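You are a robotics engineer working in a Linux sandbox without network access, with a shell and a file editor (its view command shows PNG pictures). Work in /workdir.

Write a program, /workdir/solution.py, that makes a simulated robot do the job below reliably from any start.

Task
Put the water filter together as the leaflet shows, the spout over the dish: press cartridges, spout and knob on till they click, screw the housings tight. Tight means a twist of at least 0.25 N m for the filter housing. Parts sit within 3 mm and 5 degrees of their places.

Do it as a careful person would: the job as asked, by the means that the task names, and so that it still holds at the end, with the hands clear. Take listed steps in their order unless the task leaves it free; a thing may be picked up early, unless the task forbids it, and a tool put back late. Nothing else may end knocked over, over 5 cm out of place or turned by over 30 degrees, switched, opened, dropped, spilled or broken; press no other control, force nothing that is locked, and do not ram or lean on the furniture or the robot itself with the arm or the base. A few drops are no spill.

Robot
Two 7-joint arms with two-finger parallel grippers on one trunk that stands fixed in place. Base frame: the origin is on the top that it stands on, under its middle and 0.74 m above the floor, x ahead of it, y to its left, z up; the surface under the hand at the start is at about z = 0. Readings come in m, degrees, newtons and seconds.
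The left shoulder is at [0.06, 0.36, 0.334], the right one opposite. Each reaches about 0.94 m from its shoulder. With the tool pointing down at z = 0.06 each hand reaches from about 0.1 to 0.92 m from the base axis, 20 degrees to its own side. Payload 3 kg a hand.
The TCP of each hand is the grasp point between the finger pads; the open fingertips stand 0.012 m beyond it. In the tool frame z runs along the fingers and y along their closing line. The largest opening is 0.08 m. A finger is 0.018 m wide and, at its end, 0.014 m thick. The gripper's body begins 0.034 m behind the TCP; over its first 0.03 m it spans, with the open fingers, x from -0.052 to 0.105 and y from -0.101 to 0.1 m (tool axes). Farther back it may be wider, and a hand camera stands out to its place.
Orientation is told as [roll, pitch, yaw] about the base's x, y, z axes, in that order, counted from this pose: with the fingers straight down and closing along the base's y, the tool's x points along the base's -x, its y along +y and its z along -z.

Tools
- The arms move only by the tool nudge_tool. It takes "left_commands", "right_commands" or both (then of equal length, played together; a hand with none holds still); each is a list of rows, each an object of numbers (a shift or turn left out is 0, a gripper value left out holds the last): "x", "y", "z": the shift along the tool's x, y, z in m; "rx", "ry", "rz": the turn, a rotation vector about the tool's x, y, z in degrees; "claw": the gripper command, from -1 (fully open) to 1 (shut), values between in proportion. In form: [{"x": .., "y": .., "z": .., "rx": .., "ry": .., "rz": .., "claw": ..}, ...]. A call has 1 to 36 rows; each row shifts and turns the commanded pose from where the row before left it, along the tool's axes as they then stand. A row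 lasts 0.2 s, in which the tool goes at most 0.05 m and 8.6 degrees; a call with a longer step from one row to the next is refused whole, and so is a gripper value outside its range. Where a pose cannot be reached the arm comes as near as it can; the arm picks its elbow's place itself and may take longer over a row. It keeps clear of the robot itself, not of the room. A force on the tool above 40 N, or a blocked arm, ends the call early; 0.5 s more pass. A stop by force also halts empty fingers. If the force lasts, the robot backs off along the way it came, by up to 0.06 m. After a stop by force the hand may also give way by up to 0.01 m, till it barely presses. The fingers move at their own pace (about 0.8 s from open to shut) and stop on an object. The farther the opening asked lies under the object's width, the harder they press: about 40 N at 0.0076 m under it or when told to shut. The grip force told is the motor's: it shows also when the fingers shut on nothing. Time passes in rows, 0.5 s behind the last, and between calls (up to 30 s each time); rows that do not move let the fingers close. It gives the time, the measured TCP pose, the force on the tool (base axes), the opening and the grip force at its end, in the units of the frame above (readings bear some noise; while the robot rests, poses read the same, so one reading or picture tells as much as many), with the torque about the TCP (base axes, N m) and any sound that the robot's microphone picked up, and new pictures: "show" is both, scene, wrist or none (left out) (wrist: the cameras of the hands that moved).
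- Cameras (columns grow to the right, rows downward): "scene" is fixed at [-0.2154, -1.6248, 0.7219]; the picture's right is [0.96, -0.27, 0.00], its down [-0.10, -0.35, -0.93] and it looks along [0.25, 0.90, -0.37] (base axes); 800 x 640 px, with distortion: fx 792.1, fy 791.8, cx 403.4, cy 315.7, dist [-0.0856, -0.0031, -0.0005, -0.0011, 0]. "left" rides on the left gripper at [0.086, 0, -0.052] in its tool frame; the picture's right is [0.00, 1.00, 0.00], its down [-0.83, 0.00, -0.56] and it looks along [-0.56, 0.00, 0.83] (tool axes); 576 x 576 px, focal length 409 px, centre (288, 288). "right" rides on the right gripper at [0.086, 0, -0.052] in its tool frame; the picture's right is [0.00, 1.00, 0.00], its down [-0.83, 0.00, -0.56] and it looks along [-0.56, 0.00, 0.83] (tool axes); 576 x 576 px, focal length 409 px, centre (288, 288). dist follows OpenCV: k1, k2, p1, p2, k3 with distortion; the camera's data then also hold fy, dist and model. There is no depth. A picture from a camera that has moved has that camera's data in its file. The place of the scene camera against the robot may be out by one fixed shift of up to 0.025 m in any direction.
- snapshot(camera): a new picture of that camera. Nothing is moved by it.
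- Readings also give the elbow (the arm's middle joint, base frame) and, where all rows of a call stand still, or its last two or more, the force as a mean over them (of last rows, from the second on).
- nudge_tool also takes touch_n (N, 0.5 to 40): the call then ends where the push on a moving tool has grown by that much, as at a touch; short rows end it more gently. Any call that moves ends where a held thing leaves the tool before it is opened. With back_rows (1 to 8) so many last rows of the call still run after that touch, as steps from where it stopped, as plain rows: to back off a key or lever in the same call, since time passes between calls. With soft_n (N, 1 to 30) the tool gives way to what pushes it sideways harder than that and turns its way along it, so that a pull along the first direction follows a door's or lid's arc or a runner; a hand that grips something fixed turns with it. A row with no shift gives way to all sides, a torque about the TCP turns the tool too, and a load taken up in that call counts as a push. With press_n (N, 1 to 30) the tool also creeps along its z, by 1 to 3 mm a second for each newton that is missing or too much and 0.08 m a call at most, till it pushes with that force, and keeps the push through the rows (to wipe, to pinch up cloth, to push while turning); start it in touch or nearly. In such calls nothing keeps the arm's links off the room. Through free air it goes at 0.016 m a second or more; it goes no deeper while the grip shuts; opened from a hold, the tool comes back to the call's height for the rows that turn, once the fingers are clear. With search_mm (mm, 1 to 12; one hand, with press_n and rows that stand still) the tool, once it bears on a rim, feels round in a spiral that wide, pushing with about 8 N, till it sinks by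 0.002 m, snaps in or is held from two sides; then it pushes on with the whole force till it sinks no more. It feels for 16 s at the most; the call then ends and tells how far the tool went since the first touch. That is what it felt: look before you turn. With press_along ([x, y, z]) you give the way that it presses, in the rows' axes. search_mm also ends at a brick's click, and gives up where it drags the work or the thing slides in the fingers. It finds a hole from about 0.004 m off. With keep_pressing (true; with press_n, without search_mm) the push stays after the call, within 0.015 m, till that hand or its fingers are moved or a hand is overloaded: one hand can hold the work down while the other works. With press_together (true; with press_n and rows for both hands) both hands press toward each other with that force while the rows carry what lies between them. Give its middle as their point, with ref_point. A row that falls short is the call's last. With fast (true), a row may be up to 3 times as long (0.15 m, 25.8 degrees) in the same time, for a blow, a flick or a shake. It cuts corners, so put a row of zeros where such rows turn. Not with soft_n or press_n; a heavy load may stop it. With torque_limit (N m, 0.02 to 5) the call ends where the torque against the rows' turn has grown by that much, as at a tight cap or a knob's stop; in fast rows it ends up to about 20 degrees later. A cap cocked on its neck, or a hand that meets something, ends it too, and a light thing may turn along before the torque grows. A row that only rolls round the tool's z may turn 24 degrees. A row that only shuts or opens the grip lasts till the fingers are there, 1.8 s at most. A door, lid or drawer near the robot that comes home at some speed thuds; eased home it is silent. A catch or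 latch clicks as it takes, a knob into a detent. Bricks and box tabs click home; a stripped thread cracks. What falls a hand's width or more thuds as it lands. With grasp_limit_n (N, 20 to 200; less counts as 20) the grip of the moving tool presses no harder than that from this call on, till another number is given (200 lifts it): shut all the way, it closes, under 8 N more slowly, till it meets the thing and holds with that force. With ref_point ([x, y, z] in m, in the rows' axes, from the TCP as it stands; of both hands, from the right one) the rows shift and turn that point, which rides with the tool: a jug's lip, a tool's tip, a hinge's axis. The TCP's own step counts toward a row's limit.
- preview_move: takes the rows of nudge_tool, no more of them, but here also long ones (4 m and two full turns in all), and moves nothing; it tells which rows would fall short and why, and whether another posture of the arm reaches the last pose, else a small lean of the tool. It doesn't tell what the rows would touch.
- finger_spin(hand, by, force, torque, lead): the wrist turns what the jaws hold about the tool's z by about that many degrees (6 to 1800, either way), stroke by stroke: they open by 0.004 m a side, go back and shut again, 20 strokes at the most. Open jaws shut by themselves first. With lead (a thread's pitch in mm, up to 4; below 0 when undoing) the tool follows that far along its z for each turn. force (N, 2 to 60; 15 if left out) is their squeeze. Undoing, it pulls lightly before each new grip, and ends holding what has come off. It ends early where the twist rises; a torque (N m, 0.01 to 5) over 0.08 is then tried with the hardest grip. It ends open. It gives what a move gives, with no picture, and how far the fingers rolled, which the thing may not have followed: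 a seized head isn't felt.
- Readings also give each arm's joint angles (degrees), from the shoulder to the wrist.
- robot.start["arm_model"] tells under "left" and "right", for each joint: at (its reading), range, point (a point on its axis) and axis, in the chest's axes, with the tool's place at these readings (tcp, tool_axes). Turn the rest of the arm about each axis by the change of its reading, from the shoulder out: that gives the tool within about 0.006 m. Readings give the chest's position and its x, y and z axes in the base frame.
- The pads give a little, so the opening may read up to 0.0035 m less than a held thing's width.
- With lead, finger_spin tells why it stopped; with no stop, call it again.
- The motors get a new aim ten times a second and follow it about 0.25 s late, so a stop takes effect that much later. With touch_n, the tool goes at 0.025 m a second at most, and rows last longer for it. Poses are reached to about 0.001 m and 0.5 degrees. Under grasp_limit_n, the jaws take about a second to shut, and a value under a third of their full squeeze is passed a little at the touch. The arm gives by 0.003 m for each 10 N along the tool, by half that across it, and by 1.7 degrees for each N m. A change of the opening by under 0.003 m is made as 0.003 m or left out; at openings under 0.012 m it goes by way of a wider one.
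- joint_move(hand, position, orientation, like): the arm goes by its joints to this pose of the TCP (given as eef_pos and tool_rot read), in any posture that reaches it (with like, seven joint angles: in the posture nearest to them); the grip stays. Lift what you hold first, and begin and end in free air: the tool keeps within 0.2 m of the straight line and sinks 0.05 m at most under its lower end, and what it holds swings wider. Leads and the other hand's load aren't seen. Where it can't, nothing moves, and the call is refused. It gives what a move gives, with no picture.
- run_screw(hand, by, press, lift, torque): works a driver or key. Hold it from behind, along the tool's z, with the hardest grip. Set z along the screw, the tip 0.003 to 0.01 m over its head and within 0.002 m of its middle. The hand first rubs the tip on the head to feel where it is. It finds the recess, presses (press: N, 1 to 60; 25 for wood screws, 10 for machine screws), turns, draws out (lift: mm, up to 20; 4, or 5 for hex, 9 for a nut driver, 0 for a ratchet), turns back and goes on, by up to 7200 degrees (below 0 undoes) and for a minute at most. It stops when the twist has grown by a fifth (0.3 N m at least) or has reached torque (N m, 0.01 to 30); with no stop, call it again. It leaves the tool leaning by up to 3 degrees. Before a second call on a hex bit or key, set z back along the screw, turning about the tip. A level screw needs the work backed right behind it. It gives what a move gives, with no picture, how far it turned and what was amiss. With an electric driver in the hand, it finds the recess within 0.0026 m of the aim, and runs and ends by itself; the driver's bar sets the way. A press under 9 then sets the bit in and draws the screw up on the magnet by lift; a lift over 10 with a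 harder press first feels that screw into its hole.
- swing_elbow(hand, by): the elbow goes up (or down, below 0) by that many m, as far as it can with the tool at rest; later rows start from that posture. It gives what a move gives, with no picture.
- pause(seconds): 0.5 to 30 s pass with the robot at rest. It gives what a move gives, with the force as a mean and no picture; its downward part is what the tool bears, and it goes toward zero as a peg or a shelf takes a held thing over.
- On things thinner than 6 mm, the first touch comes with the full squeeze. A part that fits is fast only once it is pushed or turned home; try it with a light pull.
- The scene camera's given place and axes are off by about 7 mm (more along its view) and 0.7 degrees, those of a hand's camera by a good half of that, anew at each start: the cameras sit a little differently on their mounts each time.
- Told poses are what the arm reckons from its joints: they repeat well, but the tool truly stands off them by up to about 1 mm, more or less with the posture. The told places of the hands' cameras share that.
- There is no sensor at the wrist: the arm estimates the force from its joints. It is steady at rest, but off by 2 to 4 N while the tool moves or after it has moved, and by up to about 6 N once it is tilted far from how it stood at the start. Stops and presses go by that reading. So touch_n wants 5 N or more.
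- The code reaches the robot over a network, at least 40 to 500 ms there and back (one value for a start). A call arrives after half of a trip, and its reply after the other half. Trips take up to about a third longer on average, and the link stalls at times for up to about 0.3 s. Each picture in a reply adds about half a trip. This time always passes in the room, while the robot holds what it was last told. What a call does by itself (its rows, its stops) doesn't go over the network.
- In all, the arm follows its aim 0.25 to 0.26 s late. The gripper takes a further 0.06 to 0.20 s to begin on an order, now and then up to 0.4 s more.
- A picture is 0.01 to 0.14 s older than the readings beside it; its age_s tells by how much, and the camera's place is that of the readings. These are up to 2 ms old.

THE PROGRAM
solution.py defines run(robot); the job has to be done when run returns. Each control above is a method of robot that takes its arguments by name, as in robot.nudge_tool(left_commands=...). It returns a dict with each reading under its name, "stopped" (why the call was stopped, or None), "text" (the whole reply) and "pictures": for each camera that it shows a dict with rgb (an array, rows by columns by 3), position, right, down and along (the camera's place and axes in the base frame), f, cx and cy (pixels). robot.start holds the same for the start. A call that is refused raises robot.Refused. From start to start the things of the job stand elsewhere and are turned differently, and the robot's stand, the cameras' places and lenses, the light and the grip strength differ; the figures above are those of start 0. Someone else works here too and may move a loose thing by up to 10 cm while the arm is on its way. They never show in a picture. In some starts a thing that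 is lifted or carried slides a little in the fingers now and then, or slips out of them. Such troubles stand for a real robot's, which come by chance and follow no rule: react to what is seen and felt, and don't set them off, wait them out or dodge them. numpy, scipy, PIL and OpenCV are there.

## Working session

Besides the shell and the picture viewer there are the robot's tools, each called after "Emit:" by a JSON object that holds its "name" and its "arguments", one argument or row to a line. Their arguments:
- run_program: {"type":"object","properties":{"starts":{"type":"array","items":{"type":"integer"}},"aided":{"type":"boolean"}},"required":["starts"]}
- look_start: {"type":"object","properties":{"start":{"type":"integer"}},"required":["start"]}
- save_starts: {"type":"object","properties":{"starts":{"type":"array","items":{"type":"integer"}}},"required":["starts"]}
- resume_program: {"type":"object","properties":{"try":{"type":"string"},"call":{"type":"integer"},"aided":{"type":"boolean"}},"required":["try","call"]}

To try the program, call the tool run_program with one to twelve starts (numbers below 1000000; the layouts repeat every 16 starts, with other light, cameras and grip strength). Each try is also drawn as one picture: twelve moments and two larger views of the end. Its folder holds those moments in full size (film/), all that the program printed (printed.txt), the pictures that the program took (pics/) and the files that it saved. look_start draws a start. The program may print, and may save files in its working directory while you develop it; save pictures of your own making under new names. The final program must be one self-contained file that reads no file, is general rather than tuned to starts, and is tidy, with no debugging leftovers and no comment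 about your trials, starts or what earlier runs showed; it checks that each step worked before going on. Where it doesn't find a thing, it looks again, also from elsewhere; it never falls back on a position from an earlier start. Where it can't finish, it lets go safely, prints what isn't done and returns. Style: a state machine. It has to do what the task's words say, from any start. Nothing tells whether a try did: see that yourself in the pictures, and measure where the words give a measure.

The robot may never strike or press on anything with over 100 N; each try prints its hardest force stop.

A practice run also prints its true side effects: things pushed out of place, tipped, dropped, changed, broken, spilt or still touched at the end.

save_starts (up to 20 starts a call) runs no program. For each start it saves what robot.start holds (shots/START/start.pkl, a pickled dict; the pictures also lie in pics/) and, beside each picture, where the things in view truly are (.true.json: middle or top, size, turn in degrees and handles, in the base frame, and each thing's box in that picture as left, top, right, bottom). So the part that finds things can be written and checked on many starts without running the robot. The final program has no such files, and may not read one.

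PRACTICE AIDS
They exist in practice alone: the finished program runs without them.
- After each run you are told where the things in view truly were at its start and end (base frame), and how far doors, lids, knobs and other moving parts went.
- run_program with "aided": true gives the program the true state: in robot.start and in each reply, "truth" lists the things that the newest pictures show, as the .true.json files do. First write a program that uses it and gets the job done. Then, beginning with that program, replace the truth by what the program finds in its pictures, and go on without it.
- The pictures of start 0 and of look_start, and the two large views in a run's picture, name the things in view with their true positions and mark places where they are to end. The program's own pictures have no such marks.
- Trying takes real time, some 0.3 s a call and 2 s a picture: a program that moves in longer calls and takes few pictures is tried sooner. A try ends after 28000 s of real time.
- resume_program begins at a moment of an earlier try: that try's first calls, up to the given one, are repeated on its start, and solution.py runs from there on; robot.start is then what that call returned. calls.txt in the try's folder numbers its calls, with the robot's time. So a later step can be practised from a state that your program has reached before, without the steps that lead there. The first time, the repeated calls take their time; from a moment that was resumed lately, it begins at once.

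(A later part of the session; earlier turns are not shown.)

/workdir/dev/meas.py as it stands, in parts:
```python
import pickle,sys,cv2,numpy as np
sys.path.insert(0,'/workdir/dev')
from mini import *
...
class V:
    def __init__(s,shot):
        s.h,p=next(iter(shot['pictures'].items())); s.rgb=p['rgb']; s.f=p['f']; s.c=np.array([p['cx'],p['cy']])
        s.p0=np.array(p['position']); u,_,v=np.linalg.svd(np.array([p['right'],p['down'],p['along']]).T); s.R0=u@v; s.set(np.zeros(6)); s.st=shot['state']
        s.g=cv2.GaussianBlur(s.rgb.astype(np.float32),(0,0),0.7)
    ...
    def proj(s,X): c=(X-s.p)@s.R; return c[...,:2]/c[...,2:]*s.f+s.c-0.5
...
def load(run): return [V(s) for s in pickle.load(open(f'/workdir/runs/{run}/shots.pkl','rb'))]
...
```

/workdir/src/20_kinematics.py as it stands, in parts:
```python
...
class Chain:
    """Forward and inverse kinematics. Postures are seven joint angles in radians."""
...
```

Emit:
{"name": "run_program", "arguments": {
  "starts": [25,26,27,28,29,30,31],
  "aided": true
}}

```text
start 25: the program ran to its end; ended at 55 s after 35 calls; force stops 0; side effects: none; picture: runs/017_start25/film.png
truly, at the start (base frame, m): seal ring middle [0.5, 0.154, 0.004], turned 32.0 degrees; seal ring middle [0.249, 0.15, 0.004], turned 155.0 degrees; seal ring middle [0.498, -0.078, 0.004], turned 168.0 degrees; drip dish middle [0.302, -0.37, 0.01], turned -4.0 degrees; sediment cartridge middle [0.282, 0.008, 0.017], turned -120.0 degrees; filter housing middle [0.361, 0.161, 0.028], turned -171.0 degrees; carbon cartridge middle [0.326, 0.351, 0.017], turned -114.0 degrees; filter housing middle [0.498, 0.305, 0.028], turned 169.0 degrees; mineral cartridge middle [0.167, 0.103, 0.017], turned 147.0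 degrees; filter housing middle [0.189, 0.255, 0.028], turned -108.0 degrees; spout middle [0.512, -0.007, 0.014], turned 77.0 degrees; tap knob middle [0.44, -0.448, 0.013], turned 105.0 degrees; leaflet middle [0.669, -0.06, 0.133], turned -90.0 degrees
truly, at the end (base frame, m): seal ring middle [0.5, 0.154, 0.004], turned 32.0 degrees; seal ring middle [0.249, 0.15, 0.004], turned 155.0 degrees; seal ring middle [0.498, -0.078, 0.004], turned 168.0 degrees; drip dish middle [0.302, -0.37, 0.01], turned -4.0 degrees; sediment cartridge middle [0.282, 0.008, 0.017], turned -120.0 degrees; filter housing middle [0.361, 0.161, 0.028], turned -171.0 degrees; carbon cartridge middle [0.326, 0.351, 0.017], turned -114.0 degrees; filter housing middle [0.498, 0.305, 0.028], turned 169.0 degrees; mineral cartridge middle [0.167, 0.103, 0.017], turned 147.0 degrees; filter housing middle [0.189, 0.255, 0.028], turned -108.0 degrees; spout middle [0.512, -0.007, 0.014], turned 77.0 degrees; tap knob middle [0.44, -0.448, 0.013], turned 105.0 degrees
.  -10.] err [0.1 0.  0.4] None 
right rows 3 dq [-0.1 -0.1  0.1  0.  -0.  -0.  -0.1] q [ 16.  16.   6. -78.  -2.  94.  22.] err [-0.3 -0.4  0.7] None 
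right rows 17 dq [-0.6  0.2  0.4 -0.1  0.2  0.2 -0.2] q [ -18.  -35.  -33. -127.  -18.   97.    5.] err [-0.2 -0.2  0. ] None 
left rows 9 dq [ 1.   0.1 -0.7  0.  -0.3 -0.   0.1] q [  15.   -4.   29. -111.    4.   65.    4.] err [-0.9  0.8 -0.3] None 
left rows 8 dq [ 0.5 -0.1 -0.7 -0.2  0.4  0.1 -0. ] q [  -6.    0.    6. -102.    0.   68.    0.] err [-1.1 -0.1 -1.5] None 
left rows 4 dq [ 0.1 -0.  -0.2  0.2 -0.1 -0.1 -0.1] q [ -15.   -1.   -4. -111.   -8.   58.   -9.] err [ 0.2 -1.2  1.1] None 
left rows 7 dq [ 0.3  0.5 -0.3  0.4  0.1 -0.3 -0.1] q [ -32.   -7.  -22. -115.    1.   75.    6.] err [ 0.7 -1.2  0.3] None 
left rows 4 dq [ 0.3 -0.3 -0.1 -0.4 -0.2  0.3  0.3] q [-32.   6. -22. -97.  22.  75.  37.] err [ 0.5  1.4 -0.4] None 
left rows 9 dq [-0.3  0.2  0.   0.5  0.4 -0.3 -0.3] q [-36.  31. -16. -63. -10.  64. -34.] err [-0.4 -0.5  0. ] None 
left rows 8 dq [ 0.4 -0.2 -0.1 -0.6 -0.7  0.3  0.5] q [ -23.   -5.   -6. -115.  -33.   96.  -62.] err [-0.3  1.2 -1.5] None 
left rows 8 dq [ 1.   0.2 -1.1  0.7  0.  -0.4 -0. ] q [  -9.    0.    9. -102.    0.   68.    0.] err [ 1.  -0.7  2.7] None 
left rows 10 dq [-2.2 -0.9  1.2 -0.   1.2 -0.2 -1.2] q [  15.  -36.   36. -127.   20.   96.   -7.] err [ 1.8 -1.  -0.1] None 
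right rows 6 dq [-0.8 -0.2  0.8 -0.1  0.   0.2 -0.1] q [ -10.   -4.  -34. -111.   -4.   66.   -3.] err [0.8 0.6 0.2] None 
right rows 8 dq [-0.9  0.3  1.   0.3 -0.3 -0.3  0.1] q [  10.    0.  -10. -102.   -0.   68.    0.] err [ 0.2 -0.5 -1.1] None 
right rows 4 dq [-0.5 -0.1  0.3  0.   0.2  0.1  0. ] q [  19.   -1.   -1. -111.    8.   59.    9.] err [0.  0.2 0.8] None 
right rows 7 dq [-0.5  0.1  0.6  0.  -0.   0.1 -0.2] q [  37.   -7.   18. -116.   -2.   75.   -6.] err [-0.2  1.1  0.2] None 
right rows 4 dq [-0.5  0.1  0.2  0.2  0.1 -0.2  0. ] q [ 36.   6.  18. -97. -22.  74. -37.] err [ 1.4 -1.9  0.2] None 
right rows 9 dq [ 2.4 -0.4 -3.6 -0.2  1.5 -0.1 -1.2] q [ 41.  30.   8. -64.  13.  64.  32.] err [-0.8  0.1 -0.6] None 
right rows 8 dq [-0.5 -0.1  0.5 -0.1  0.1  0.   0.4] q [  31.   -5.   -1. -115.   32.   96.   63.] err [0.  0.1 0.7] None 
right rows 8 dq [-1.8  0.   1.9 -0.  -0.1  0.5 -0.2] q [  16.    0.  -16. -102.   -0.   68.   -0.] err [ 1.5  0.5 -0.8] None 
right rows 10 dq [ 1.1 -0.1 -0.5  0.4 -0.2 -0.2  0.5] q [ -10.  -38.  -39. -126.  -23.   94.   10.] err [2.9 0.4 0.5] None

start 26: the program ran to its end; ended at 63 s after 35 calls; force stops 0; side effects: none; picture: runs/017_start26/film.png
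truly, at the start (base frame, m): seal ring middle [0.198, 0.112, 0.004], turned -96.0 degrees; seal ring middle [0.128, -0.118, 0.004], turned -31.0 degrees; seal ring middle [0.202, 0.021, 0.004], turned 180.0 degrees; drip dish middle [0.496, -0.134, 0.01], turned 124.0 degrees; sediment cartridge middle [0.201, 0.349, 0.017], turned -107.0 degrees; filter housing middle [0.256, 0.212, 0.028], turned 7.0 degrees; carbon cartridge middle [0.337, 0.308, 0.017], turned -100.0 degrees; filter housing middle [0.517, 0.234, 0.028], turned 94.0 degrees; mineral cartridge middle [0.303, 0.064, 0.017], turned -55.0 degrees; filter housing middle [0.097, 0.181, 0.028], turned 5.0 degrees; spout middle [0.219, -0.106, 0.009], turned 49.0 degrees; tap knob middle [0.508, 0.025, 0.013], turned 164.0 degrees; leaflet middle [0.669, -0.005, 0.133], turned -91.0 degrees
truly, at the end (base frame, m): seal ring middle [0.198, 0.112, 0.004], turned -96.0 degrees; seal ring middle [0.128, -0.118, 0.004], turned -31.0 degrees; seal ring middle [0.202, 0.021, 0.004], turned 180.0 degrees; drip dish middle [0.496, -0.134, 0.01], turned 124.0 degrees; sediment cartridge middle [0.201, 0.349, 0.017], turned -107.0 degrees; filter housing middle [0.256, 0.212, 0.028], turned 7.0 degrees; carbon cartridge middle [0.337, 0.308, 0.017], turned -100.0 degrees; filter housing middle [0.517, 0.234, 0.028], turned 94.0 degrees; mineral cartridge middle [0.303, 0.064, 0.017], turned -55.0 degrees; filter housing middle [0.097, 0.181, 0.028], turned 5.0 degrees; spout middle [0.219, -0.106, 0.009], turned 49.0 degrees; tap knob middle [0.508, 0.025, 0.013], turned 164.0 degrees
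 [-0.8  0.3  0.1] None 
right rows 3 dq [-0.1 -0.1  0.1 -0.1 -0.   0.1  0.1] q [ 27.  28.   5. -61.  -2.  89.  32.] err [-0.5  0.   0.7] None 
right rows 19 dq [ 0.1 -0.1 -0.2  0.   0.  -0.1 -0.1] q [  -9.  -39.  -40. -126.  -23.   94.   10.] err [-1.6 -0.2 -0.6] None 
left rows 8 dq [ 0.2  0.1 -0.3  0.2 -0.2 -0.2 -0.1] q [  20.   -3.   24. -111.    4.   65.    4.] err [ 0.7 -0.3  0.5] None 
left rows 8 dq [ 0.2 -0.2 -0.1 -0.4  0.   0.2 -0.1] q [  -2.   -0.    2. -102.    0.   68.   -0.] err [-0.8  1.  -0.8] None 
left rows 4 dq [-0.  -0.1 -0.2 -0.1  0.1 -0.2  0.3] q [ -11.   -1.   -8. -111.   -8.   58.   -9.] err [-1.2 -0.5  0.7] None 
left rows 7 dq [ 0.1  0.1 -0.   0.   0.1  0.1 -0.2] q [ -28.   -7.  -26. -116.    1.   75.    7.] err [ 0.7 -0.4 -0.8] None 
left rows 4 dq [ 0.1  0.   0.1 -0.  -0.3 -0.2  0.4] q [-28.   6. -26. -97.  22.  74.  36.] err [-0.2  1.  -0.3] None 
left rows 9 dq [-0.3 -0.   0.3  0.2  0.1  0.  -0.2] q [-34.  32. -19. -63.  -9.  65. -35.] err [ 0.3 -0.6  0.6] None 
left rows 8 dq [-0.  -0.1  0.  -0.2  0.1  0.2 -0.1] q [ -20.   -5.   -9. -115.  -33.   95.  -62.] err [-0.1  0.2 -0.6] None 
left rows 8 dq [ 0.7  0.1 -0.8 -0.1  0.   0.4  0.4] q [  -6.    0.    6. -102.    0.   68.    0.] err [ 1.7  0.  -1. ] None 
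left rows 10 dq [-0.3 -0.1 -0.   0.1  0.1 -0.2 -0.2] q [  20.  -34.   32. -127.   18.   97.   -5.] err [ 1.3 -1.6  1. ] None 
right rows 6 dq [-1.2 -0.1  1.2 -0.   0.1  0.1 -0.1] q [   2.   -5.  -45. -111.   -5.   65.   -2.] err [ 0.5 -0.1  0.4] None 
right rows 8 dq [-2.1  0.3  1.7  0.2  0.3 -0.2 -0.2] q [  20.    0.  -21. -102.    0.   68.   -0.] err [ 0.6 -1.8 -0.3] None 
right rows 4 dq [-0.9  0.1  1.   0.  -0.   0.1  0.1] q [  29.   -1.  -10. -111.    8.   59.   10.] err [ 0.5  0.6 -0.3] None 
right rows 7 dq [-0.9 -0.2  1.  -0.3 -0.   0.  -0. ] q [  46.   -7.    9. -116.   -2.   75.   -5.] err [-0.4 -0.7 -0.5] None 
right rows 4 dq [-0.7  0.1  0.9  0.1 -0.1 -0.1  0.1] q [ 45.   6.   9. -97. -21.  75. -37.] err [-0.6  1.1 -0.5] None 
right rows 9 dq [ 2.8  0.2 -4.5  0.4  2.  -0.7 -1. ] q [ 48.  31.  -2. -63.  17.  63.  30.] err [-0.  -0.7  1.1] None 
right rows 8 dq [-1.2 -0.2  1.2 -0.3  0.1  0.4 -0.3] q [  40.   -5.  -10. -115.   31.   96.   63.] err [ 0.3 -0.5 -0.9] None 
right rows 8 dq [-2.8  0.2  2.6  0.2  0.3 -0.3  0. ] q [  24.    0.  -24. -102.    0.   68.    0.] err [0.2 0.3 0.3] None 
right rows 10 dq [ 3.5 -1.9 -1.7  0.3 -2.1 -0.8  2.1] q [   1.  -44.  -45. -126.  -29.   92.   16.] err [ 3.5 -0.3  0.1] None

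start 27: the program ran to its end; ended at 58 s after 35 calls; force stops 0; side effects: none; picture: runs/017_start27/film.png
truly, at the start (base frame, m): seal ring middle [0.248, 0.044, 0.004], turned -7.0 degrees; seal ring middle [0.182, -0.059, 0.004], turned -52.0 degrees; seal ring middle [0.306, -0.1, 0.004], turned 95.0 degrees; drip dish middle [0.306, -0.303, 0.01], turned -94.0 degrees; sediment cartridge middle [0.327, -0.006, 0.017], turned -86.0 degrees; filter housing middle [0.308, 0.164, 0.028], turned -172.0 degrees; carbon cartridge middle [0.512, 0.242, 0.017], turned -63.0 degrees; filter housing middle [0.329, 0.31, 0.028], turned -142.0 degrees; mineral cartridge middle [0.331, 0.079, 0.043], turned 179.0 degrees; filter housing middle [0.155, 0.128, 0.028], turned -106.0 degrees; spout middle [0.18, -0.17, 0.009], turned -154.0 degrees; tap knob middle [0.524, -0.107, 0.013], turned 123.0 degrees; leaflet middle [0.663, -0.108, 0.133], turned -88.0 degrees; spout rest middle [0.4, -0.35, 0.014], turned -90.0 degrees
truly, at the end (base frame, m): seal ring middle [0.248, 0.044, 0.004], turned -7.0 degrees; seal ring middle [0.182, -0.059, 0.004], turned -52.0 degrees; seal ring middle [0.306, -0.1, 0.004], turned 95.0 degrees; drip dish middle [0.306, -0.303, 0.01], turned -94.0 degrees; sediment cartridge middle [0.327, -0.006, 0.017], turned -86.0 degrees; filter housing middle [0.308, 0.164, 0.028], turned -172.0 degrees; carbon cartridge middle [0.512, 0.242, 0.017], turned -63.0 degrees; filter housing middle [0.329, 0.31, 0.028], turned -142.0 degrees; mineral cartridge middle [0.331, 0.079, 0.043], turned 179.0 degrees; filter housing middle [0.155, 0.128, 0.028], turned -106.0 degrees; spout middle [0.18, -0.17, 0.009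], turned -154.0 degrees; tap knob middle [0.524, -0.107, 0.013], turned 123.0 degrees
3.] err [-0.2  0.  -0.3] None 
right rows 3 dq [ 0.1 -0.2 -0.1 -0.1 -0.1  0.1 -0. ] q [   6.  -24.   10. -124.    4.  101.   15.] err [-0.3 -0.6  0.3] None 
right rows 13 dq [-1.1  0.   0.9 -0.3  0.3  0.4 -0.2] q [ -24.  -33.  -30. -127.  -16.   98.    3.] err [0.8 1.  0.1] None 
left rows 10 dq [ 0.1  0.2 -0.1  0.2 -0.2 -0.1  0.2] q [  20.   -3.   24. -111.    4.   65.    4.] err [ 1.1 -0.1  0. ] None 
left rows 8 dq [ 0.2 -0.3 -0.2 -0.4  0.1  0.3 -0.1] q [  -2.   -0.    2. -102.    0.   68.   -0.] err [-0.9  0.7 -0.4] None 
left rows 4 dq [ 0.1  0.3 -0.   0.2  0.1 -0.3  0.2] q [ -10.   -0.   -8. -111.   -8.   58.   -9.] err [ 0.3  0.1 -0.5] None 
left rows 7 dq [ 0.  -0.1 -0.2 -0.1  0.2  0.3 -0.2] q [ -28.   -8.  -26. -116.    1.   75.    7.] err [ 0.2 -0.2 -0.1] None 
left rows 4 dq [ 0.   0.1  0.1  0.1 -0.3 -0.2  0.1] q [-28.   6. -26. -97.  22.  74.  36.] err [-0.7 -0.4 -1. ] None 
left rows 9 dq [-0.3  0.1  0.2  0.4  0.1 -0.3 -0.1] q [-34.  32. -19. -63.  -9.  64. -35.] err [0.2 0.4 1. ] None 
left rows 8 dq [-0.1 -0.2  0.1 -0.4 -0.2  0.4  0.2] q [ -20.   -5.   -9. -115.  -33.   96.  -62.] err [-0.1  0.1 -0.8] None 
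left rows 8 dq [ 0.7  0.3 -0.6  0.4 -0.2 -0.3  0.2] q [  -6.    0.    6. -102.   -0.   68.    0.] err [1.1 0.4 0.1] None 
left rows 10 dq [-0.3 -0.2  0.2  0.2  0.3  0.1  0. ] q [  20.  -34.   33. -127.   18.   97.   -4.] err [0.3 0.8 1.8] None 
right rows 6 dq [-0.6  0.1  0.3  0.2  0.2 -0.3 -0.2] q [ -16.   -4.  -28. -111.   -4.   65.   -4.] err [-1.  -0.9  0.3] None 
right rows 8 dq [-0.3 -0.2  0.7 -0.5 -0.3  0.2  0.3] q [   5.   -0.   -5. -103.   -0.   68.    0.] err [-1.6  2.1 -1.5] None 
right rows 4 dq [-0.3 -0.2  0.3 -0.1  0.  -0.  -0.2] q [  14.   -1.    4. -111.    8.   58.    9.] err [-0.1 -0.4  0.8] None 
right rows 7 dq [-0.3 -0.   0.1  0.1 -0.   0.1  0.1] q [  32.   -7.   22. -116.   -1.   75.   -7.] err [ 0.7 -0.2  0.2] None 
right rows 4 dq [-0.3  0.1  0.1  0.2  0.3 -0.1 -0.2] q [ 31.   6.  22. -97. -22.  74. -37.] err [0.  0.2 0. ] None 
right rows 9 dq [ 0.3  0.2 -0.1  0.4 -0.2 -0.4  0.4] q [ 36.  31.  16. -63.  10.  64.  35.] err [ 0.2  0.1 -0.1] None 
right rows 8 dq [-0.3  0.1  0.1 -0.2  0.3  0.1 -0.4] q [  23.   -5.    7. -115.   33.   96.   62.] err [ 0.3 -0.6 -1.7] None 
right rows 8 dq [-0.8  0.1  1.1  0.4 -0.1 -0.   0.1] q [   9.    0.   -8. -102.   -0.   68.    0.] err [1.6 2.  1.3] None 
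right rows 10 dq [ 3.  -1.1 -2.1 -0.  -1.5 -0.3  1.6] q [ -14.  -36.  -36. -127.  -20.   96.    7.] err [ 0.7 -0.2 -1.2] None

start 28: the program ran to its end; ended at 50 s after 35 calls; force stops 0; side effects: none; picture: runs/017_start28/film.png
truly, at the start (base frame, m): seal ring middle [0.293, -0.167, 0.004], turned 147.0 degrees; seal ring middle [0.515, -0.125, 0.004], turned -162.0 degrees; seal ring middle [0.513, -0.265, 0.004], turned 6.0 degrees; drip dish middle [0.195, -0.278, 0.01], turned -122.0 degrees; filter housing middle [0.587, 0.253, 0.028], turned -45.0 degrees; carbon cartridge middle [0.195, -0.033, 0.017], turned 178.0 degrees; filter housing middle [0.205, 0.297, 0.028], turned -91.0 degrees; mineral cartridge middle [0.291, 0.079, 0.017], turned 68.0 degrees; filter housing middle [0.405, 0.241, 0.028], turned -147.0 degrees; spout middle [0.49, -0.133, 0.075], turned 162.0 degrees; leaflet middle [0.669, -0.06, 0.133], turned -90.0 degrees; spout rest middle [0.4, -0.35, 0.014], turned -90.0 degrees
truly, at the end (base frame, m): seal ring middle [0.293, -0.167, 0.004], turned 147.0 degrees; seal ring middle [0.515, -0.125, 0.004], turned -162.0 degrees; seal ring middle [0.513, -0.265, 0.004], turned 6.0 degrees; drip dish middle [0.195, -0.278, 0.01], turned -122.0 degrees; sediment cartridge middle [0.228, 0.224, 0.017], turned -21.0 degrees; filter housing middle [0.587, 0.253, 0.028], turned -45.0 degrees; carbon cartridge middle [0.195, -0.033, 0.017], turned 178.0 degrees; filter housing middle [0.205, 0.297, 0.028], turned -91.0 degrees; mineral cartridge middle [0.291, 0.079, 0.017], turned 68.0 degrees; filter housing middle [0.405, 0.241, 0.028], turned -147.0 degrees; spout middle [0.49, -0.133, 0.075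], turned 162.0 degrees; tap knob middle [0.188, -0.101, 0.013], turned 96.0 degrees
0.  99. -30.] err [0.  0.2 0.2] None 
right rows 5 dq [-0.  -0.1 -0.   0.  -0.  -0.  -0.1] q [  0.  14.  -0. -81.   0.  95.  -0.] err [-0.2 -0.3  1.1] None 
right rows 13 dq [-0.5  0.   0.1 -0.   0.2  0.1 -0.2] q [ -28.  -32.  -27. -127.  -14.   98.    1.] err [-1.1 -0.1 -0.3] None 
left rows 14 dq [ 2.4  0.4 -2.5  0.3 -0.1 -0.2  0.3] q [   7.   -4.   36. -111.    5.   65.    3.] err [1.1 0.  0.5] None 
left rows 8 dq [ 1.4 -0.4 -1.1 -0.5  0.1  0.5 -0.1] q [ -12.   -0.   13. -103.    0.   68.   -0.] err [-0.5  2.1 -0.5] None 
left rows 4 dq [ 0.5 -0.2 -0.6 -0.  -0.  -0.1  0.1] q [ -21.   -1.    3. -111.   -8.   58.   -9.] err [-0.4 -0.1  0.9] None 
left rows 7 dq [ 0.5  0.1 -0.6  0.1 -0.  -0.2  0.3] q [ -39.   -7.  -16. -116.    2.   75.    6.] err [-0.7 -0.3  0.3] None 
left rows 4 dq [ 0.5  0.3 -0.4  0.4 -0.1 -0.5  0. ] q [-38.   6. -16. -96.  22.  74.  37.] err [0.7 0.3 0.1] None 
left rows 9 dq [-3.5 -0.6  5.2 -0.5 -1.8  0.1  1.3] q [-44.  30.  -5. -64. -14.  64. -31.] err [-0.3  0.1  0.2] None 
left rows 8 dq [ 0.9  0.1 -0.9  0.  -0.4 -0.1  0.1] q [ -34.   -5.    4. -115.  -32.   96.  -63.] err [-0.4 -0.9 -0.4] None 
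left rows 8 dq [ 2.  -0.1 -2.   0.1  0.1  0.1  0.1] q [ -19.    0.   19. -102.    0.   68.    0.] err [0.5 0.3 0.9] None 
left rows 10 dq [-2.4 -1.2  1.4  0.4  1.2 -0.9 -1.4] q [   6.  -40.   42. -126.   25.   93.  -12.] err [0.1 0.3 0.8] None 
right rows 6 dq [-0.2 -0.   0.3 -0.   0.   0.1 -0. ] q [ -20.   -4.  -24. -111.   -4.   66.   -4.] err [0.6 0.2 0. ] None 
right rows 8 dq [-0.  -0.1  0.2 -0.1 -0.3 -0.1  0.1] q [   1.    0.   -1. -102.   -0.   68.    0.] err [-0.7  0.   0.5] None 
right rows 4 dq [-0.1 -0.2 -0.  -0.1  0.3  0.1 -0.2] q [  10.   -1.    8. -111.    8.   59.    9.] err [ 0.1 -0.1  0.6] None 
right rows 7 dq [ 0.1  0.5  0.   0.2 -0.2 -0.2 -0. ] q [  28.   -7.   26. -116.   -1.   75.   -7.] err [ 0.4  0.5 -1.4] None 
right rows 4 dq [-0.2 -0.3 -0.1 -0.1  0.2  0.3  0.1] q [ 28.   6.  26. -97. -22.  74. -36.] err [ 1.2 -1.1  1. ] None 
right rows 9 dq [ 0.2  0.1 -0.3  0.2  0.3 -0.1  0.1] q [ 34.  32.  20. -63.   9.  65.  35.] err [-0.5  0.5  0.3] None 
right rows 8 dq [ 0.1  0.  -0.2 -0.1  0.1  0.1 -0.1] q [  19.   -5.   10. -115.   33.   95.   62.] err [ 0.3 -0.9 -0.6] None 
right rows 8 dq [-0.5 -0.   0.7  0.3  0.1 -0.3  0.1] q [   6.    0.   -6. -102.    0.   68.    0.] err [0.5 0.8 2.2] None 
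right rows 10 dq [ 0.5 -0.  -0.2  0.  -0.1  0.3  0.2] q [ -20.  -34.  -32. -127.  -18.   97.    4.] err [ 2.6 -0.3  0.3] None

start 29: the program ran to its end; ended at 51 s after 35 calls; force stops 0; side effects: none; picture: runs/017_start29/film.png
truly, at the start (base frame, m): seal ring middle [0.507, 0.211, 0.004], turned -77.0 degrees; seal ring middle [0.153, 0.144, 0.004], turned -96.0 degrees; drip dish middle [0.2, -0.228, 0.01], turned -48.0 degrees; sediment cartridge middle [0.555, 0.42, 0.017], turned 142.0 degrees; filter housing middle [0.432, 0.523, 0.028], turned 95.0 degrees; carbon cartridge middle [0.387, 0.407, 0.017], turned -136.0 degrees; filter housing middle [0.268, 0.349, 0.028], turned 136.0 degrees; mineral cartridge middle [0.2, 0.471, 0.017], turned -137.0 degrees; filter housing middle [0.289, 0.215, 0.028], turned 82.0 degrees; spout middle [0.479, -0.229, 0.015], turned -124.0 degrees; tap knob middle [0.546, -0.135, 0.013], turned -99.0 degrees; leaflet middle [0.669, 0.14, 0.133], turned -90.0 degrees; spout rest middle [0.47, -0.179, 0.014], turned -90.0 degrees
truly, at the end (base frame, m): seal ring middle [0.507, 0.211, 0.004], turned -77.0 degrees; seal ring middle [0.153, 0.144, 0.004], turned -96.0 degrees; seal ring middle [0.297, 0.099, 0.004], turned 76.0 degrees; drip dish middle [0.2, -0.228, 0.01], turned -48.0 degrees; sediment cartridge middle [0.555, 0.42, 0.017], turned 142.0 degrees; filter housing middle [0.432, 0.523, 0.028], turned 95.0 degrees; carbon cartridge middle [0.387, 0.407, 0.017], turned -136.0 degrees; filter housing middle [0.268, 0.349, 0.028], turned 136.0 degrees; mineral cartridge middle [0.2, 0.471, 0.017], turned -137.0 degrees; filter housing middle [0.289, 0.215, 0.028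], turned 82.0 degrees; spout middle [0.479, -0.229, 0.015], turned -124.0 degrees; tap knob middle [0.546, -0.135, 0.013], turned -99.0 degrees
] err [-0.9  0.2 -0.1] None 
right rows 4 dq [-0.7 -0.1  0.7 -0.  -0.  -0.1  0.1] q [  34.   -2.    5. -102.    0.  100.   40.] err [-0.9  0.   0.6] None 
right rows 17 dq [ 0.7 -0.3 -0.3  0.1 -0.3 -0.1  0.4] q [   2.  -45.  -46. -126.  -30.   90.   17.] err [1.3 0.3 0.4] None 
left rows 8 dq [-0.8 -0.1  0.7  0.   0.1  0.1 -0.2] q [  38.   -3.    6. -111.    4.   66.    4.] err [0.1 0.1 0. ] None 
left rows 8 dq [-1.4 -0.1  1.3 -0.  -0.  -0.   0. ] q [  15.    0.  -15. -102.    0.   68.    0.] err [ 0.1 -0.6  0.2] None 
left rows 4 dq [-0.6 -0.3  0.7 -0.1 -0.1 -0.1  0.3] q [   6.   -1.  -24. -111.   -8.   58.   -9.] err [-0.9  0.1  1.2] None 
left rows 7 dq [ 3.   0.  -3.   0.3  0.1 -0.   0.1] q [  -9.   -9.  -44. -116.   -1.   75.    9.] err [ 1.2 -0.8 -1. ] None 
left rows 4 dq [-0.7 -0.2  1.2  0.  -0.7  0.1  0.2] q [-11.   7. -44. -97.  24.  73.  34.] err [0.3 1.1 0. ] None 
left rows 9 dq [-1.  -0.5  1.5 -0.1 -0.4  0.1  0.4] q [-25.  34. -35. -64.  -2.  65. -40.] err [-0.4 -0.3 -0.2] None 
left rows 8 dq [-1.2  0.1  1.2 -0.1 -0.1  0.1 -0. ] q [  -4.   -5.  -24. -115.  -34.   94.  -61.] err [ 0.5  0.5 -1.1] None 
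left rows 8 dq [-0.9  0.2  0.7  0.6  0.3 -0.1  0.3] q [   8.    0.   -8. -102.    0.   68.    0.] err [2.1 0.3 1.5] None 
left rows 10 dq [ 3.   0.1 -2.3 -0.3 -1.1  0.2  0.9] q [  37.  -30.   20. -128.   10.   99.    2.] err [-1.2 -1.5  0.8] None 
right rows 6 dq [-2.4  0.4  2.3 -0.1  0.2  0.1 -0.5] q [  21.   -7.  -62. -111.   -7.   65.    0.] err [0.4 0.5 0.2] None 
right rows 8 dq [-1.3 -0.   1.  -0.   0.1 -0.2 -0.4] q [  39.    0.  -40. -102.    0.   68.   -0.] err [-0.7 -2.3  0. ] None 
right rows 4 dq [-1.7 -0.   1.7 -0.1  0.3  0.3  0.2] q [  47.   -1.  -28. -111.    8.   59.   10.] err [ 0.6  1.2 -0.6] None 
right rows 7 dq [-2.   0.3  1.9  0.1  0.1 -0.2 -0.4] q [  64.   -6.   -8. -116.   -3.   75.   -4.] err [ 0.1 -0.  -0.9] None 
right rows 4 dq [-1.4  0.2  1.5  0.2 -0.2 -0.4 -0.1] q [ 60.   6.  -8. -97. -20.  75. -38.] err [ 0.4 -0.9  0.6] None 
right rows 9 dq [-1.1 -0.4  2.1 -0.4 -1.2  0.6  0.6] q [ 55.  31. -12. -63.  21.  62.  27.] err [-0.7  0.6  0.2] None 
right rows 8 dq [-2.2 -0.1  2.1 -0.5  0.7  0.5 -0.2] q [  50.   -6.  -20. -116.   31.   97.   64.] err [ 0.1  0.2 -1.9] None 
right rows 8 dq [-3.8  0.3  3.7  0.6 -0.  -0.2 -0.5] q [  34.    0.  -34. -102.    0.   68.   -0.] err [ 2.  -0.4  1.7] None 
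right rows 10 dq [-0.6  0.8  0.3  0.4  0.6  0.1 -0.8] q [   4.  -46.  -46. -125.  -31.   89.   17.] err [ 0.3 -0.8  1.5] None

start 30: the program ran to its end; ended at 69 s after 35 calls; force stops 0; side effects: none; picture: runs/017_start30/film.png
truly, at the start (base frame, m): seal ring middle [0.187, 0.276, 0.004], turned 7.0 degrees; seal ring middle [0.21, -0.338, 0.004], turned -98.0 degrees; seal ring middle [0.315, 0.009, 0.004], turned -175.0 degrees; drip dish middle [0.421, -0.495, 0.01], turned -106.0 degrees; sediment cartridge middle [0.382, 0.325, 0.017], turned 67.0 degrees; filter housing middle [0.185, -0.068, 0.028], turned 7.0 degrees; carbon cartridge middle [0.173, 0.039, 0.017], turned -134.0 degrees; filter housing middle [0.303, 0.196, 0.028], turned -27.0 degrees; mineral cartridge middle [0.324, 0.101, 0.017], turned 64.0 degrees; filter housing middle [0.52, 0.139, 0.028], turned 160.0 degrees; spout middle [0.179, -0.192, 0.009], turned 69.0 degrees; tap knob middle [0.274, -0.072, 0.013], turned 140.0 degrees; leaflet middle [0.586, -0.154, 0.133], turned -97.0 degrees; spout rest middle [0.4, -0.35, 0.014], turned -90.0 degrees
truly, at the end (base frame, m): seal ring middle [0.187, 0.276, 0.004], turned 7.0 degrees; seal ring middle [0.21, -0.338, 0.004], turned -98.0 degrees; seal ring middle [0.315, 0.009, 0.004], turned -175.0 degrees; drip dish middle [0.421, -0.495, 0.01], turned -106.0 degrees; sediment cartridge middle [0.382, 0.325, 0.017], turned 67.0 degrees; filter housing middle [0.185, -0.068, 0.028], turned 7.0 degrees; carbon cartridge middle [0.173, 0.039, 0.017], turned -134.0 degrees; filter housing middle [0.303, 0.196, 0.028], turned -27.0 degrees; mineral cartridge middle [0.324, 0.101, 0.017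], turned 64.0 degrees; filter housing middle [0.52, 0.139, 0.028], turned 160.0 degrees; spout middle [0.179, -0.192, 0.009], turned 69.0 degrees; tap knob middle [0.274, -0.072, 0.013], turned 140.0 degrees
r [-0.6  0.4 -0.1] None 
right rows 4 dq [-0.1 -0.   0.1 -0.1 -0.   0.1 -0. ] q [   8.  -18.    5. -119.    2.  101.   13.] err [ 0.  -0.4  0.1] None 
right rows 13 dq [-0.2 -0.   0.3  0.1 -0.  -0.2  0.2] q [ -21.  -34.  -32. -127.  -17.   97.    4.] err [-0.4  1.1  0.6] None 
left rows 13 dq [ 1.1 -0.  -1.2 -0.1 -0.   0.1 -0.1] q [  14.   -4.   30. -111.    4.   66.    3.] err [ 1.  -1.  -0.4] None 
left rows 8 dq [ 0.6 -0.1 -0.7  0.1  0.  -0.1 -0.1] q [  -7.    0.    7. -102.    0.   68.   -0.] err [-0.5 -0.4  1.3] None 
left rows 4 dq [ 0.3 -0.  -0.3 -0.   0.1  0.1  0.2] q [ -16.   -1.   -2. -111.   -8.   59.   -9.] err [ 0.1  0.7 -0.1] None 
left rows 7 dq [ 0.5 -0.  -0.2  0.2 -0.1 -0.2 -0. ] q [ -33.   -7.  -21. -116.    1.   75.    6.] err [0.3 0.8 1.2] None 
left rows 4 dq [ 0.1 -0.  -0.3 -0.  -0.   0.   0.3] q [-33.   6. -21. -97.  22.  74.  37.] err [-0.5 -0.5 -0.4] None 
left rows 9 dq [ 0.  -0.1 -0.   0.1  0.2  0.2 -0.2] q [-37.  31. -15. -64. -10.  65. -34.] err [ 0.9 -0.4  0.2] None 
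left rows 8 dq [ 0.3 -0.2 -0.2 -0.4 -0.4  0.2 -0.1] q [ -24.   -5.   -5. -115.  -33.   96.  -62.] err [-0.8  0.1 -0.8] None 
left rows 8 dq [ 1.2  0.3 -1.1  0.5 -0.1 -0.   0.5] q [ -10.    0.   10. -102.   -0.   68.    0.] err [2.3 0.  0.9] None 
left rows 10 dq [-3.5 -1.5  2.1  0.4  2.  -0.9 -1.7] q [  13.  -37.   37. -126.   22.   95.   -8.] err [ 0.5 -0.2  2.4] None 
right rows 6 dq [-0.5  0.1  0.6  0.   0.  -0.1 -0.1] q [ -13.   -4.  -31. -111.   -4.   65.   -3.] err [ 0.4  0.2 -0.4] None 
right rows 8 dq [-0.8 -0.4  0.7 -0.3 -0.1  0.3 -0.2] q [   8.   -0.   -8. -102.   -0.   68.   -0.] err [-1.2 -1.8  0.6] None 
right rows 4 dq [-0.4  0.2  0.3  0.3 -0.   0.1 -0. ] q [  16.   -1.    2. -111.    8.   59.    9.] err [ 1.4  0.2 -0.4] None 
right rows 7 dq [-0.3  0.1  0.4  0.2  0.2 -0.1 -0.1] q [  34.   -7.   20. -116.   -1.   75.   -6.] err [-0.7  0.7  0. ] None 
right rows 4 dq [-0.2  0.3  0.4  0.2 -0.3 -0.4  0.4] q [ 34.   6.  20. -97. -22.  74. -36.] err [-0.7  0.4  0. ] None 
right rows 9 dq [ 0.   0.3  0.   0.6  0.1 -0.3 -0.2] q [ 37.  31.  14. -63.  11.  64.  34.] err [0.3 0.7 1.5] None 
right rows 8 dq [-0.3 -0.2  0.3 -0.5  0.2  0.3 -0. ] q [  25.   -5.    5. -115.   33.   96.   62.] err [-0.4 -0.6 -1.4] None 
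right rows 8 dq [-1.2  0.2  1.2  0.4 -0.  -0.2 -0.1] q [  10.    0.  -10. -102.    0.   68.   -0.] err [0.9 0.3 0.3] None 
right rows 10 dq [ 3.3 -1.4 -2.2  0.2 -1.7 -0.8  1.6] q [ -12.  -37.  -38. -126.  -22.   95.    8.] err [-1.  -0.2  0. ] None

start 31: the program ran to its end; ended at 60 s after 35 calls; force stops 0; side effects: none; picture: runs/017_start31/film.png
truly, at the start (base frame, m): seal ring middle [0.3, -0.075, 0.004], turned -16.0 degrees; seal ring middle [0.217, 0.167, 0.004], turned 130.0 degrees; seal ring middle [0.238, -0.329, 0.004], turned -137.0 degrees; drip dish middle [0.33, -0.47, 0.01], turned 25.0 degrees; sediment cartridge middle [0.299, 0.055, 0.017], turned -76.0 degrees; filter housing middle [0.304, 0.282, 0.028], turned -177.0 degrees; carbon cartridge middle [0.545, 0.37, 0.017], turned -66.0 degrees; mineral cartridge middle [0.162, 0.028, 0.017], turned -88.0 degrees; filter housing middle [0.428, 0.283, 0.028], turned 120.0 degrees; spout middle [0.313, -0.147, 0.015], turned -95.0 degrees; tap knob middle [0.504, -0.132, 0.013], turned 19.0 degrees; leaflet middle [0.655, -0.027, 0.133], turned -87.0 degrees; spout rest middle [0.4, -0.35, 0.014], turned -90.0 degrees
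truly, at the end (base frame, m): seal ring middle [0.3, -0.075, 0.004], turned -16.0 degrees; seal ring middle [0.217, 0.167, 0.004], turned 130.0 degrees; seal ring middle [0.238, -0.329, 0.004], turned -137.0 degrees; drip dish middle [0.33, -0.47, 0.01], turned 25.0 degrees; sediment cartridge middle [0.299, 0.055, 0.017], turned -76.0 degrees; filter housing middle [0.304, 0.282, 0.028], turned -177.0 degrees; carbon cartridge middle [0.545, 0.37, 0.017], turned -66.0 degrees; filter housing middle [0.057, 0.2, 0.028], turned 134.0 degrees; mineral cartridge middle [0.162, 0.028, 0.017], turned -88.0 degrees; filter housing middle [0.428, 0.283, 0.028], turned 120.0 degrees; spout middle [0.313, -0.147, 0.015], turned -95.0 degrees; tap knob middle [0.504, -0.132, 0.013], turned 19.0 degrees; tea basket middle [0.3, 0.85, 0.031], turned -90.0 degrees
] err [-0.4  0.1  0.3] None 
right rows 4 dq [-0.1 -0.1 -0.   0.   0.   0.  -0. ] q [  0.  14.  -1. -81.   0.  95.  -0.] err [-0.5 -0.2  0.4] None 
right rows 13 dq [-0.3  0.2  0.5  0.1  0.2 -0.1 -0.2] q [ -27.  -32.  -27. -127.  -14.   98.    1.] err [1.2 0.5 0.3] None 
left rows 11 dq [-0.1 -0.1 -0.1  0.   0.   0.1 -0.1] q [  20.   -4.   24. -111.    4.   66.    4.] err [ 0.6 -0.6  0.3] None 
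left rows 8 dq [ 0.3  0.   0.   0.1 -0.2 -0.3  0.1] q [  -1.    0.    1. -102.   -0.   68.    0.] err [-0.7  1.6  0.3] None 
left rows 4 dq [ 0.1  0.2 -0.1  0.2  0.2 -0.   0.2] q [ -10.   -1.   -8. -111.   -8.   58.   -9.] err [ 0.4  0.2 -0.5] None 
left rows 7 dq [-0.  -0.2 -0.1 -0.1  0.1  0.2  0.1] q [ -28.   -8.  -26. -116.    1.   75.    7.] err [-0.5 -0.3  0.2] None 
left rows 4 dq [ 0.   0.1  0.1  0.2 -0.  -0.2 -0.2] q [-28.   6. -26. -97.  22.  74.  36.] err [ 0.8  0.6 -0.1] None 
left rows 9 dq [-0.3  0.1  0.4  0.2 -0.1 -0.2 -0.2] q [-34.  32. -20. -64.  -9.  64. -35.] err [-0.4 -0.1 -0.2] None 
left rows 8 dq [ 0.   0.4 -0.1  0.3  0.1 -0.1  0.1] q [ -20.   -5.  -10. -115.  -33.   95.  -62.] err [-0.2 -1.2 -1.1] None 
left rows 8 dq [ 0.7  0.  -0.4 -0.1 -0.2  0.1  0.4] q [  -6.    0.    6. -102.   -0.   68.    0.] err [-0.3  1.  -1.3] None 
left rows 10 dq [ 0.  -0.3  0.  -0.3  0.   0.  -0.2] q [  20.  -34.   32. -127.   18.   97.   -5.] err [-0.7 -1.1 -0.3] None 
right rows 6 dq [-0.4  0.   0.1  0.   0.2  0.1  0. ] q [ -20.   -4.  -24. -111.   -4.   66.   -4.] err [-0.5 -1.  -0.4] None 
right rows 8 dq [-0.2 -0.2  0.2 -0.2 -0.   0.1 -0.2] q [   1.   -0.   -1. -102.    0.   68.   -0.] err [-1.1 -0.3 -0.5] None 
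right rows 4 dq [-0.   0.1  0.1  0.2 -0.  -0.1  0.2] q [  10.   -1.    8. -111.    8.   58.    9.] err [0.  0.7 0.8] None 
right rows 7 dq [-0.  -0.1 -0.  -0.1 -0.  -0.  -0.4] q [  28.   -8.   26. -116.   -1.   75.   -7.] err [-0.6 -0.6  0.1] None 
right rows 4 dq [-0.1  0.2 -0.1  0.1  0.1 -0.1  0.6] q [ 28.   6.  26. -97. -22.  74. -36.] err [ 0.8  0.1 -0.8] None 
right rows 9 dq [ 0.2  0.  -0.3  0.3  0.2 -0.3 -0.1] q [ 34.  32.  20. -63.   9.  64.  35.] err [-0.6 -0.4  0.9] None 
right rows 8 dq [ 0.1  0.2 -0.2 -0.   0.  -0.   0.1] q [  20.   -5.   10. -115.   33.   95.   62.] err [ 0.1 -0.5 -1. ] None 
right rows 8 dq [-0.6  0.2  0.7  0.4  0.1 -0.   0. ] q [   6.    0.   -6. -102.    0.   68.    0.] err [1.7 1.6 0.7] None 
right rows 10 dq [ 0.3 -0.2 -0.4 -0.2 -0.1  0.4 -0.1] q [ -20.  -34.  -33. -127.  -18.   97.    4.] err [ 0.1 -0.9 -0.8] None
```

```bash
cd /workdir
cat > dev/data.py <<'EOF'
import pickle,glob,numpy as np
np.set_printoptions(precision=4,suppress=True,linewidth=190)
def survey(s):
    d=glob.glob(f'/workdir/runs/01[567]_start{s}')[0]
    shots=pickle.load(open(d+'/shots.pkl','rb')); start=pickle.load(open(d+'/start.pkl','rb'))
    truth=[]
    for sh in shots+[start]:
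        T=sh['truth']; T=T['things'] if isinstance(T,dict) else T
        for t in T:
            if not any(t['name']==u['name'] and np.linalg.norm(np.subtract(t['centre'],u['centre']))<0.01 for u in truth): truth.append(t)
    return shots,start,truth
EOF
cat > /tmp/m.py <<'EOF'
import sys; sys.path.insert(0,'/workdir/dev')
from data import *
from meas import V
import cv2
tiles=[]
for s in range(16,32):
    shots,start,truth=survey(s); res=0.0016
    X,Y=np.meshgrid(np.arange(0.72,-0.08,-res),np.arange(0.66,-0.62,-res),indexing='ij'); P=np.stack([X,Y,X*0+0.017],-1)
    acc=0;W=0
    for sh in shots:
        v=V(sh); uv=v.proj(P).astype(np.float32); im=cv2.remap(v.rgb,uv[...,0],uv[...,1],cv2.INTER_LINEAR).astype(float)
        ok=(uv>0).all(-1)&(uv<575).all(-1)&~((uv[...,1]>400)&(np.abs(uv[...,0]-288)>135))
        d=np.linalg.norm(P[...,:2]-v.p[:2],axis=-1); w=ok*np.exp(-d/0.012)
        acc=acc+im*w[...,None]; W=W+w
    im=(acc/np.maximum(W,1e-40)[...,None]).astype(np.uint8)[...,::-1].copy(); cv2.putText(im,str(s%16),(10,30),0,1,(0,255,255),2); tiles.append(im)
    if s==16: print([(t['name'],t['centre']) for t in truth if abs(t['centre'][1])>0.56]); print(shots[0]['pictures']['left'].keys())
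for k in range(4): cv2.imwrite(f'/workdir/v/lay{k}.png',np.vstack([np.hstack(tiles[4*k:4*k+2]),np.hstack(tiles[4*k+2:4*k+4])]))
EOF
python3 /tmp/m.py
```

```text
[('tea basket', [0.25, 0.8, 0.031])]
dict_keys(['position', 'right', 'down', 'along', 'f', 'cx', 'cy', 'age_s', 'rgb'])
```

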